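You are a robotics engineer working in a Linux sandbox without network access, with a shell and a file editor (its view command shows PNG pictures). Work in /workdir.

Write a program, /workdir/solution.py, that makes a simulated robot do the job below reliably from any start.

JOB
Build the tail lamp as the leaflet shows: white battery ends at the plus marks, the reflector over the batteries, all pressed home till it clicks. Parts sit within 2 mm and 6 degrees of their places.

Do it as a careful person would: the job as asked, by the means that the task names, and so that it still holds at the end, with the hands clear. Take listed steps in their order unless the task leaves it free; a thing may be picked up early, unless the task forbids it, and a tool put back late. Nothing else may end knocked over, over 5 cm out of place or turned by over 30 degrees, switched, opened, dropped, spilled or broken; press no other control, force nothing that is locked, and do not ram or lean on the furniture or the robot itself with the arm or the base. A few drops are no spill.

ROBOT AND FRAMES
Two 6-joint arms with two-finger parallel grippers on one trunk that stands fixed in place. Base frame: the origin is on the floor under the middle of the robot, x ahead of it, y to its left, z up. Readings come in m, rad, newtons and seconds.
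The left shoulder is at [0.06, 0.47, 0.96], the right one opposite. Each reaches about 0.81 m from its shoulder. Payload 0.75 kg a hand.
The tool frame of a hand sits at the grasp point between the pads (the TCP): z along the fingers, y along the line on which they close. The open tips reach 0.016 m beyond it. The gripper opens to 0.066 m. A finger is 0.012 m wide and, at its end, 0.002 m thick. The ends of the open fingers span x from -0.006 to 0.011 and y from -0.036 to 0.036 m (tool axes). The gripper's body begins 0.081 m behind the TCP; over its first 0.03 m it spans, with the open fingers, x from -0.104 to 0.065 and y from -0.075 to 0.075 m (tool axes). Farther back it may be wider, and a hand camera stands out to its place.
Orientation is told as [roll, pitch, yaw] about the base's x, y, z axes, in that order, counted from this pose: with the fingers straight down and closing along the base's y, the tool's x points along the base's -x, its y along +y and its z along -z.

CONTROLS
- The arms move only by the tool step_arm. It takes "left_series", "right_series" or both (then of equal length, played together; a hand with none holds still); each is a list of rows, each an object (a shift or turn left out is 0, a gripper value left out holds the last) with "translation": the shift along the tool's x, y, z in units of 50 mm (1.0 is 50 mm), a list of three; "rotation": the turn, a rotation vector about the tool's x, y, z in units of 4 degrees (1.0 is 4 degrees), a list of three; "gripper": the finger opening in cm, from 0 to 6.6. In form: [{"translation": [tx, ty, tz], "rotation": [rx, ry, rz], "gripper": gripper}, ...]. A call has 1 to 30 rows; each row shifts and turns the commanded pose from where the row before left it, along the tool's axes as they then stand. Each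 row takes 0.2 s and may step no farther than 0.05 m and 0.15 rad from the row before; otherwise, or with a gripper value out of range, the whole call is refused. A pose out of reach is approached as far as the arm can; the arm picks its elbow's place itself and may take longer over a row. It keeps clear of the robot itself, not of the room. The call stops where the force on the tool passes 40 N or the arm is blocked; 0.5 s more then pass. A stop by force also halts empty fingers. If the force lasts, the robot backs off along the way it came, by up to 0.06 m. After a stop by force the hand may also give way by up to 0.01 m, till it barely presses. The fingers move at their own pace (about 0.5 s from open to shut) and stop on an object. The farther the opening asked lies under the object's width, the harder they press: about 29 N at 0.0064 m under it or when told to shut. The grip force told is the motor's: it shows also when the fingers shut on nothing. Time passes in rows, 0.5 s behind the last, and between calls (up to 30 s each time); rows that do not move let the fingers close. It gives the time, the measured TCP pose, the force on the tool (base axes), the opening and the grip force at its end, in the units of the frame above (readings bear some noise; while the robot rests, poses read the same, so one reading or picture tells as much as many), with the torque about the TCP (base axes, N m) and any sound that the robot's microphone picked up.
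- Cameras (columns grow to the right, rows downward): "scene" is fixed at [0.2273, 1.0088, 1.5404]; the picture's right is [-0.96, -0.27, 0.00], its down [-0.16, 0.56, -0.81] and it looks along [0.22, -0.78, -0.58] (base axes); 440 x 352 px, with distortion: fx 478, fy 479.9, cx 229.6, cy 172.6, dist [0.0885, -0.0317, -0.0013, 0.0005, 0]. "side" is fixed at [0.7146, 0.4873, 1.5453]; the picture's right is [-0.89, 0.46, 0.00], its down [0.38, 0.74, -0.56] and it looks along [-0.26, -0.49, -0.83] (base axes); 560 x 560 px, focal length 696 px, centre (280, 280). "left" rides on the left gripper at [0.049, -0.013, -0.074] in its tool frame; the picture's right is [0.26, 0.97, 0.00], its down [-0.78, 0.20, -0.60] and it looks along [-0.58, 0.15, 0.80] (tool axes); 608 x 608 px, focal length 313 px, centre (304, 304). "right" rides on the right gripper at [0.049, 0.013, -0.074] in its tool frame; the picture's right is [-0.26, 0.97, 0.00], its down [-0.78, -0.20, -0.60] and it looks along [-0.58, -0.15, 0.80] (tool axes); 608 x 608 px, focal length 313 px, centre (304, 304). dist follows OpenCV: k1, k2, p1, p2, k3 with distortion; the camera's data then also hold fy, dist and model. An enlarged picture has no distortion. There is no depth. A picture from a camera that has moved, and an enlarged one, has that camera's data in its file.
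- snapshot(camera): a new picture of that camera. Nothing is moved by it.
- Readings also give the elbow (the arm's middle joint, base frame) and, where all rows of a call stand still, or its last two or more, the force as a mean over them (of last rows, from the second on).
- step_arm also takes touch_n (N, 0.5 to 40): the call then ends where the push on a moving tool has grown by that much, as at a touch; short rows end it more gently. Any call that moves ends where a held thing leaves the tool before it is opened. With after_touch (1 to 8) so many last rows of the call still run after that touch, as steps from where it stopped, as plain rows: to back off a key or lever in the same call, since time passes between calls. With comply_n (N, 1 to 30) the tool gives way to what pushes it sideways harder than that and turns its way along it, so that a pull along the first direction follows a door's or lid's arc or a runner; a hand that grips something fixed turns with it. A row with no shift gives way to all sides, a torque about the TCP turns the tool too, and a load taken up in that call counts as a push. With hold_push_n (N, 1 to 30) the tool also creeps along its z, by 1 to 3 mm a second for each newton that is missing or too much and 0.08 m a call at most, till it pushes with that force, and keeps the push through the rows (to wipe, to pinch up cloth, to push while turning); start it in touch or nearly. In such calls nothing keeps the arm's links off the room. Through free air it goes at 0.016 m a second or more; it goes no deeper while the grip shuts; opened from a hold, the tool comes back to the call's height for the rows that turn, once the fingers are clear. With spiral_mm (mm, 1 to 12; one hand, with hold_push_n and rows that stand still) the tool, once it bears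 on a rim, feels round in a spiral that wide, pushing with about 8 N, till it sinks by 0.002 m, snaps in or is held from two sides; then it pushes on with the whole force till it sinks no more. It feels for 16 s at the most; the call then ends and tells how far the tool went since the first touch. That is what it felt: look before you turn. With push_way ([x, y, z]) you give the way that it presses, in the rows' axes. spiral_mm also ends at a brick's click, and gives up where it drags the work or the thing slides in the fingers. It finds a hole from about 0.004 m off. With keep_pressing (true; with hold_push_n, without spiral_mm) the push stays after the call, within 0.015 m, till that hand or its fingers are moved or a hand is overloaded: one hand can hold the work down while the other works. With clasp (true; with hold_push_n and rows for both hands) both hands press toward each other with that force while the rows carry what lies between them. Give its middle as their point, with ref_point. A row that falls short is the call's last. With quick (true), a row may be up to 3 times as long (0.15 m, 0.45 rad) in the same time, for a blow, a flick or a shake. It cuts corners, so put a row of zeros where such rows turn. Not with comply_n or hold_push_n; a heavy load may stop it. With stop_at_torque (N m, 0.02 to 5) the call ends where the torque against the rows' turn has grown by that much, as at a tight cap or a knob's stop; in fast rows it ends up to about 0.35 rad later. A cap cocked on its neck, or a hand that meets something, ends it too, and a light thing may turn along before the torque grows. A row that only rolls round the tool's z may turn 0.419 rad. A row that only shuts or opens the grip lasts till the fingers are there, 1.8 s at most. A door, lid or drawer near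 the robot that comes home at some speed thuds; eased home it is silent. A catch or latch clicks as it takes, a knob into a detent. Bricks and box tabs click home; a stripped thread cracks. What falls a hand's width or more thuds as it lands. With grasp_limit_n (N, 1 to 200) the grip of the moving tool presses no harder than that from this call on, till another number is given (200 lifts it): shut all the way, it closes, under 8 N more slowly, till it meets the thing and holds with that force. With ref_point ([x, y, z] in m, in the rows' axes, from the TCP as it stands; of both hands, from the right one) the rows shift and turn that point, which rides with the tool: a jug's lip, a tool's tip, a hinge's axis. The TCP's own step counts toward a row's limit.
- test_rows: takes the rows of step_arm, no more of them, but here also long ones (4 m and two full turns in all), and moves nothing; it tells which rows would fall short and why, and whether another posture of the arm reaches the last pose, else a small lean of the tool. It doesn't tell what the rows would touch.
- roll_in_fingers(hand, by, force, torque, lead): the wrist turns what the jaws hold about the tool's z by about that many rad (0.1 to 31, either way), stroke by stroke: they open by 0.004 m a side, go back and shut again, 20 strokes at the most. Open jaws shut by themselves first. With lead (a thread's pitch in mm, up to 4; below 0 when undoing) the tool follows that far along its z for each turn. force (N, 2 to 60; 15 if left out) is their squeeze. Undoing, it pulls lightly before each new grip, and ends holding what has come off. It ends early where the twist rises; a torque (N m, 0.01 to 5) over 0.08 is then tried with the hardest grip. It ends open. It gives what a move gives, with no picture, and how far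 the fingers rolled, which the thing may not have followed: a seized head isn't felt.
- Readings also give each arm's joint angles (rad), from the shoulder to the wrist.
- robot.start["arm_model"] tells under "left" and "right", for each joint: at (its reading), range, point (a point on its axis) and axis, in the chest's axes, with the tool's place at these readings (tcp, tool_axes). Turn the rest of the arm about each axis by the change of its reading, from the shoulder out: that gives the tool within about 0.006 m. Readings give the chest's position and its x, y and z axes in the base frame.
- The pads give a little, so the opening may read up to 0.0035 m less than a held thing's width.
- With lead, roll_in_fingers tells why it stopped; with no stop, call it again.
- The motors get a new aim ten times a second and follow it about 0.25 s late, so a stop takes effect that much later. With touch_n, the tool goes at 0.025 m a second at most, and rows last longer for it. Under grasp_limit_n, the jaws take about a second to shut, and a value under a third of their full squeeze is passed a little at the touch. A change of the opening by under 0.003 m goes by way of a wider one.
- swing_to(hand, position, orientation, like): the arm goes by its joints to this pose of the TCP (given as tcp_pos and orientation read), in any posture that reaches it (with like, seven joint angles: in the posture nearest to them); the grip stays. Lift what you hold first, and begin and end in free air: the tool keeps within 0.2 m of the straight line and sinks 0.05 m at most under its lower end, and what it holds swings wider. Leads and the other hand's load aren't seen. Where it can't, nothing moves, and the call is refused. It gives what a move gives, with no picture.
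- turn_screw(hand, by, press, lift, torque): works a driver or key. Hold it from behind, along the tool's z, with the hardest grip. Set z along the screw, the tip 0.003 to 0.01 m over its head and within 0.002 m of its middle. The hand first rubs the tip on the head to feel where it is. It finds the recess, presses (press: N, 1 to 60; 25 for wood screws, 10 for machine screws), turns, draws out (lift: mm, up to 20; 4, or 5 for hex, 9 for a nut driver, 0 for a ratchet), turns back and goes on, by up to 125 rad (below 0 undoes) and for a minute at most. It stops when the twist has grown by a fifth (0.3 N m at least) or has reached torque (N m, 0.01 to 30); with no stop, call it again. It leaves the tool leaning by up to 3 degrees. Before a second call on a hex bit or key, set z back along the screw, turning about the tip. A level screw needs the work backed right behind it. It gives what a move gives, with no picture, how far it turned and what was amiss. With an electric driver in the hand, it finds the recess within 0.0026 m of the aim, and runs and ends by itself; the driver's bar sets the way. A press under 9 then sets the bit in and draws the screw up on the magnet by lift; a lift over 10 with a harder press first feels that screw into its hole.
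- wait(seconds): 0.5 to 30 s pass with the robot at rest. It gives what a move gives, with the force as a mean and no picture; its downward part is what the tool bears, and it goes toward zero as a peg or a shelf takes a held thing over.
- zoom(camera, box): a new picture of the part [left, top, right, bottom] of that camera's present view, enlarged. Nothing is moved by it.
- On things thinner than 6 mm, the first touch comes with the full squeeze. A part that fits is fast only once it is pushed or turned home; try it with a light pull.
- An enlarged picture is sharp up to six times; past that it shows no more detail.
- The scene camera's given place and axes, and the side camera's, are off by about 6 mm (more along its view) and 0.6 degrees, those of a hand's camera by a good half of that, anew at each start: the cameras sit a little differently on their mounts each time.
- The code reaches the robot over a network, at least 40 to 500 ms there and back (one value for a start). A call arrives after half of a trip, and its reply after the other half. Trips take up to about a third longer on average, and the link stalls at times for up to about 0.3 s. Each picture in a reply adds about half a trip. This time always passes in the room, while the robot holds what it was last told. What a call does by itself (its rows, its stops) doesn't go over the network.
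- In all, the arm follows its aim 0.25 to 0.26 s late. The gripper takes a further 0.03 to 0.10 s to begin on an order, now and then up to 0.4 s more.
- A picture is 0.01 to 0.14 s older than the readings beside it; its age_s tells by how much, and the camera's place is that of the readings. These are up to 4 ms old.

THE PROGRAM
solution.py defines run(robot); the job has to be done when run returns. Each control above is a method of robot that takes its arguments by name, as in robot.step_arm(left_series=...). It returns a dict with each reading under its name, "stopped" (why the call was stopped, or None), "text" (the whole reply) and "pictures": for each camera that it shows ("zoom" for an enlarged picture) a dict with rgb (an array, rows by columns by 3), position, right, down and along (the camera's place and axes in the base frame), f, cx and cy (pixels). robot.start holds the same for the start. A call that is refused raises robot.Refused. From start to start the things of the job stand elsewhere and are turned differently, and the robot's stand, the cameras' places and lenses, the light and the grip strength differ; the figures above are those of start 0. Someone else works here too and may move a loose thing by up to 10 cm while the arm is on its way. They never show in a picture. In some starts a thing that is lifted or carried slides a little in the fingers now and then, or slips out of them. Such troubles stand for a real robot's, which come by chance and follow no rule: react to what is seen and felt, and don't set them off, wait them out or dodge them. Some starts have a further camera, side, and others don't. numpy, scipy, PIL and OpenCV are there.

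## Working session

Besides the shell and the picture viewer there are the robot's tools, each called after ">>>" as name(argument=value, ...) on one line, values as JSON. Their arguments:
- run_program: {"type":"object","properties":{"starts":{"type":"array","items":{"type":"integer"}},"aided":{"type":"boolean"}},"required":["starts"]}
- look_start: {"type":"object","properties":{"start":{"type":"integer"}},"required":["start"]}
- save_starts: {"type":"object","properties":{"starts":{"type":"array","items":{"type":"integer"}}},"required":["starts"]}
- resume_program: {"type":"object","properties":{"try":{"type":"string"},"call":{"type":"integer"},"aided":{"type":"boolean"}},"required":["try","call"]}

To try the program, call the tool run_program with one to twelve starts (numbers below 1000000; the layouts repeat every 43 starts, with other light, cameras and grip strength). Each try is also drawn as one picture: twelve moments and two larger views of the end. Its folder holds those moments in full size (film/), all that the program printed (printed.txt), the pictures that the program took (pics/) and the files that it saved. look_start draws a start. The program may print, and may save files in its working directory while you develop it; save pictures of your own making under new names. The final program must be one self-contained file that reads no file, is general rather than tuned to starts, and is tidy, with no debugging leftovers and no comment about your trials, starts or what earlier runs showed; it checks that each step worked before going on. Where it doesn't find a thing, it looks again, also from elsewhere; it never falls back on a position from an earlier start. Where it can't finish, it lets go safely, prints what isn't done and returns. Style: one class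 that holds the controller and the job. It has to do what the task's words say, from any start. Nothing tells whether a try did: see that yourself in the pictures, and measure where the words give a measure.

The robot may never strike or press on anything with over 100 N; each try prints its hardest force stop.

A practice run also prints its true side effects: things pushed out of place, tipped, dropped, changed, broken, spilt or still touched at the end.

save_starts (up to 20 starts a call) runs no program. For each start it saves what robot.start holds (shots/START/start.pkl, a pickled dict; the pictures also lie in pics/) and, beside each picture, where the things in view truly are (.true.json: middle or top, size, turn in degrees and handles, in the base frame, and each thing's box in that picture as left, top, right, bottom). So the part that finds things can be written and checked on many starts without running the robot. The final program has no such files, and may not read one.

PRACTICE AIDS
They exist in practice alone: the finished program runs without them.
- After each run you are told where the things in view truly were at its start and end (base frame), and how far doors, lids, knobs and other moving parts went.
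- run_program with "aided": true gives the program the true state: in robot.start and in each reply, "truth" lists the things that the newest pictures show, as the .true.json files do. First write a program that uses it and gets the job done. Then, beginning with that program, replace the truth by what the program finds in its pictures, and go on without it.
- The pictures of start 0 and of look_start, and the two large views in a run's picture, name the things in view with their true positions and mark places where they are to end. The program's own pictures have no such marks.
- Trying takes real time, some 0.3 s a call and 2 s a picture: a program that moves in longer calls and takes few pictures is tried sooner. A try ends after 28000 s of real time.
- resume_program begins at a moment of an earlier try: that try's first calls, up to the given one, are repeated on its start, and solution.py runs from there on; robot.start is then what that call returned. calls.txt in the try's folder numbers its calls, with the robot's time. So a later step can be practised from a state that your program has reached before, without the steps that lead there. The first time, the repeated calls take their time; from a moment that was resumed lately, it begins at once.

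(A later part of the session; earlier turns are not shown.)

View /workdir/v/final_check_037.png

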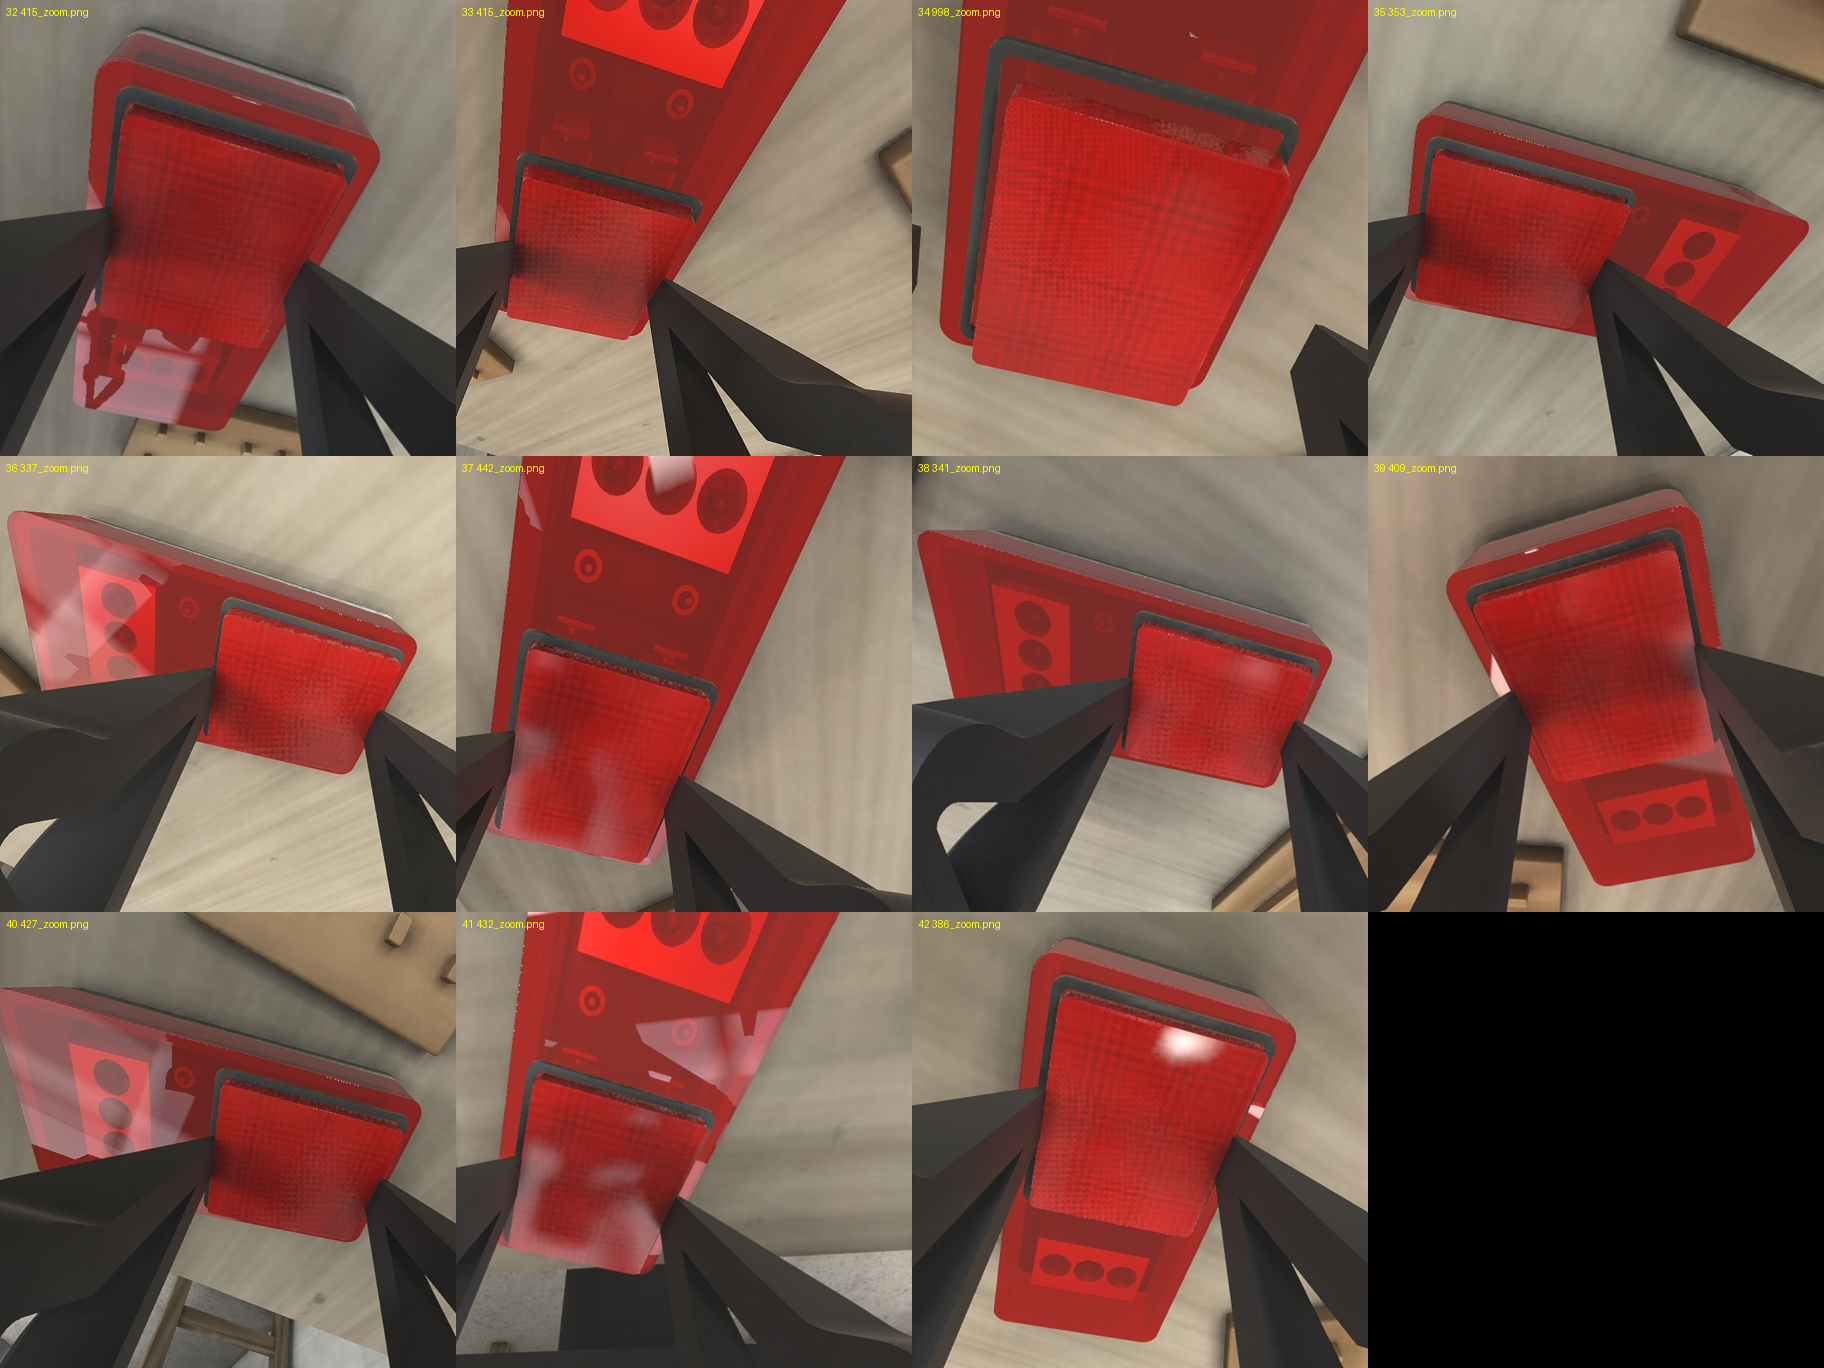

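```bash
cd /workdir; python3 - <<'E'
from PIL import Image, ImageDraw
M=Image.new('RGB',(660*3,290*4))
for i,s in enumerate(range(32,43)):
    im=Image.open(f'runs/037_start{s}/film.png').convert('RGB').crop((0,440,1280,1000)).resize((660,290))
    ImageDraw.Draw(im).text((6,6),f"start {s}",fill=(255,255,0))
    M.paste(im,(660*(i%3),290*(i//3)))
M.save('v/final_check_037_end.png')
E
```

```text
(no output)
```

View /workdir/v/final_check_037_end.png

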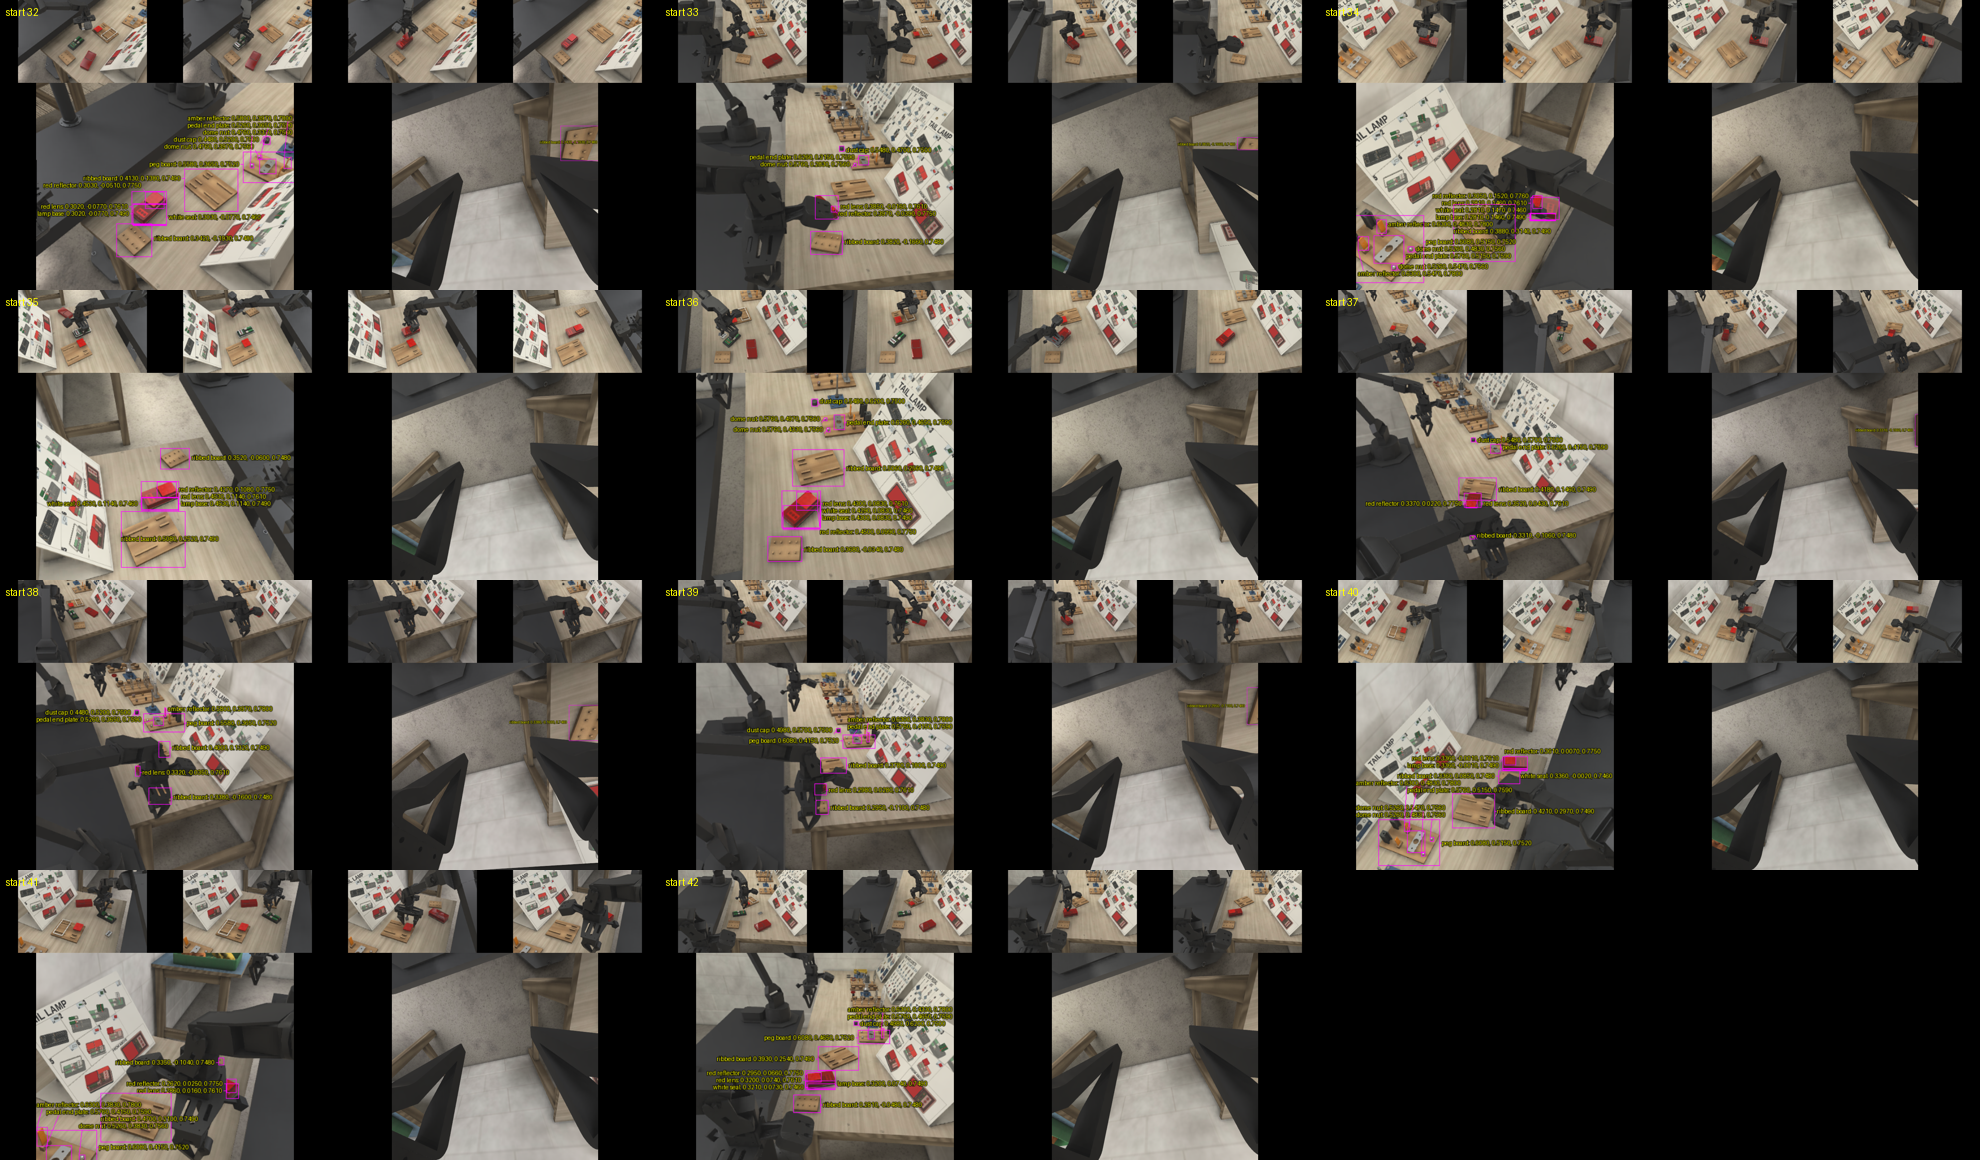

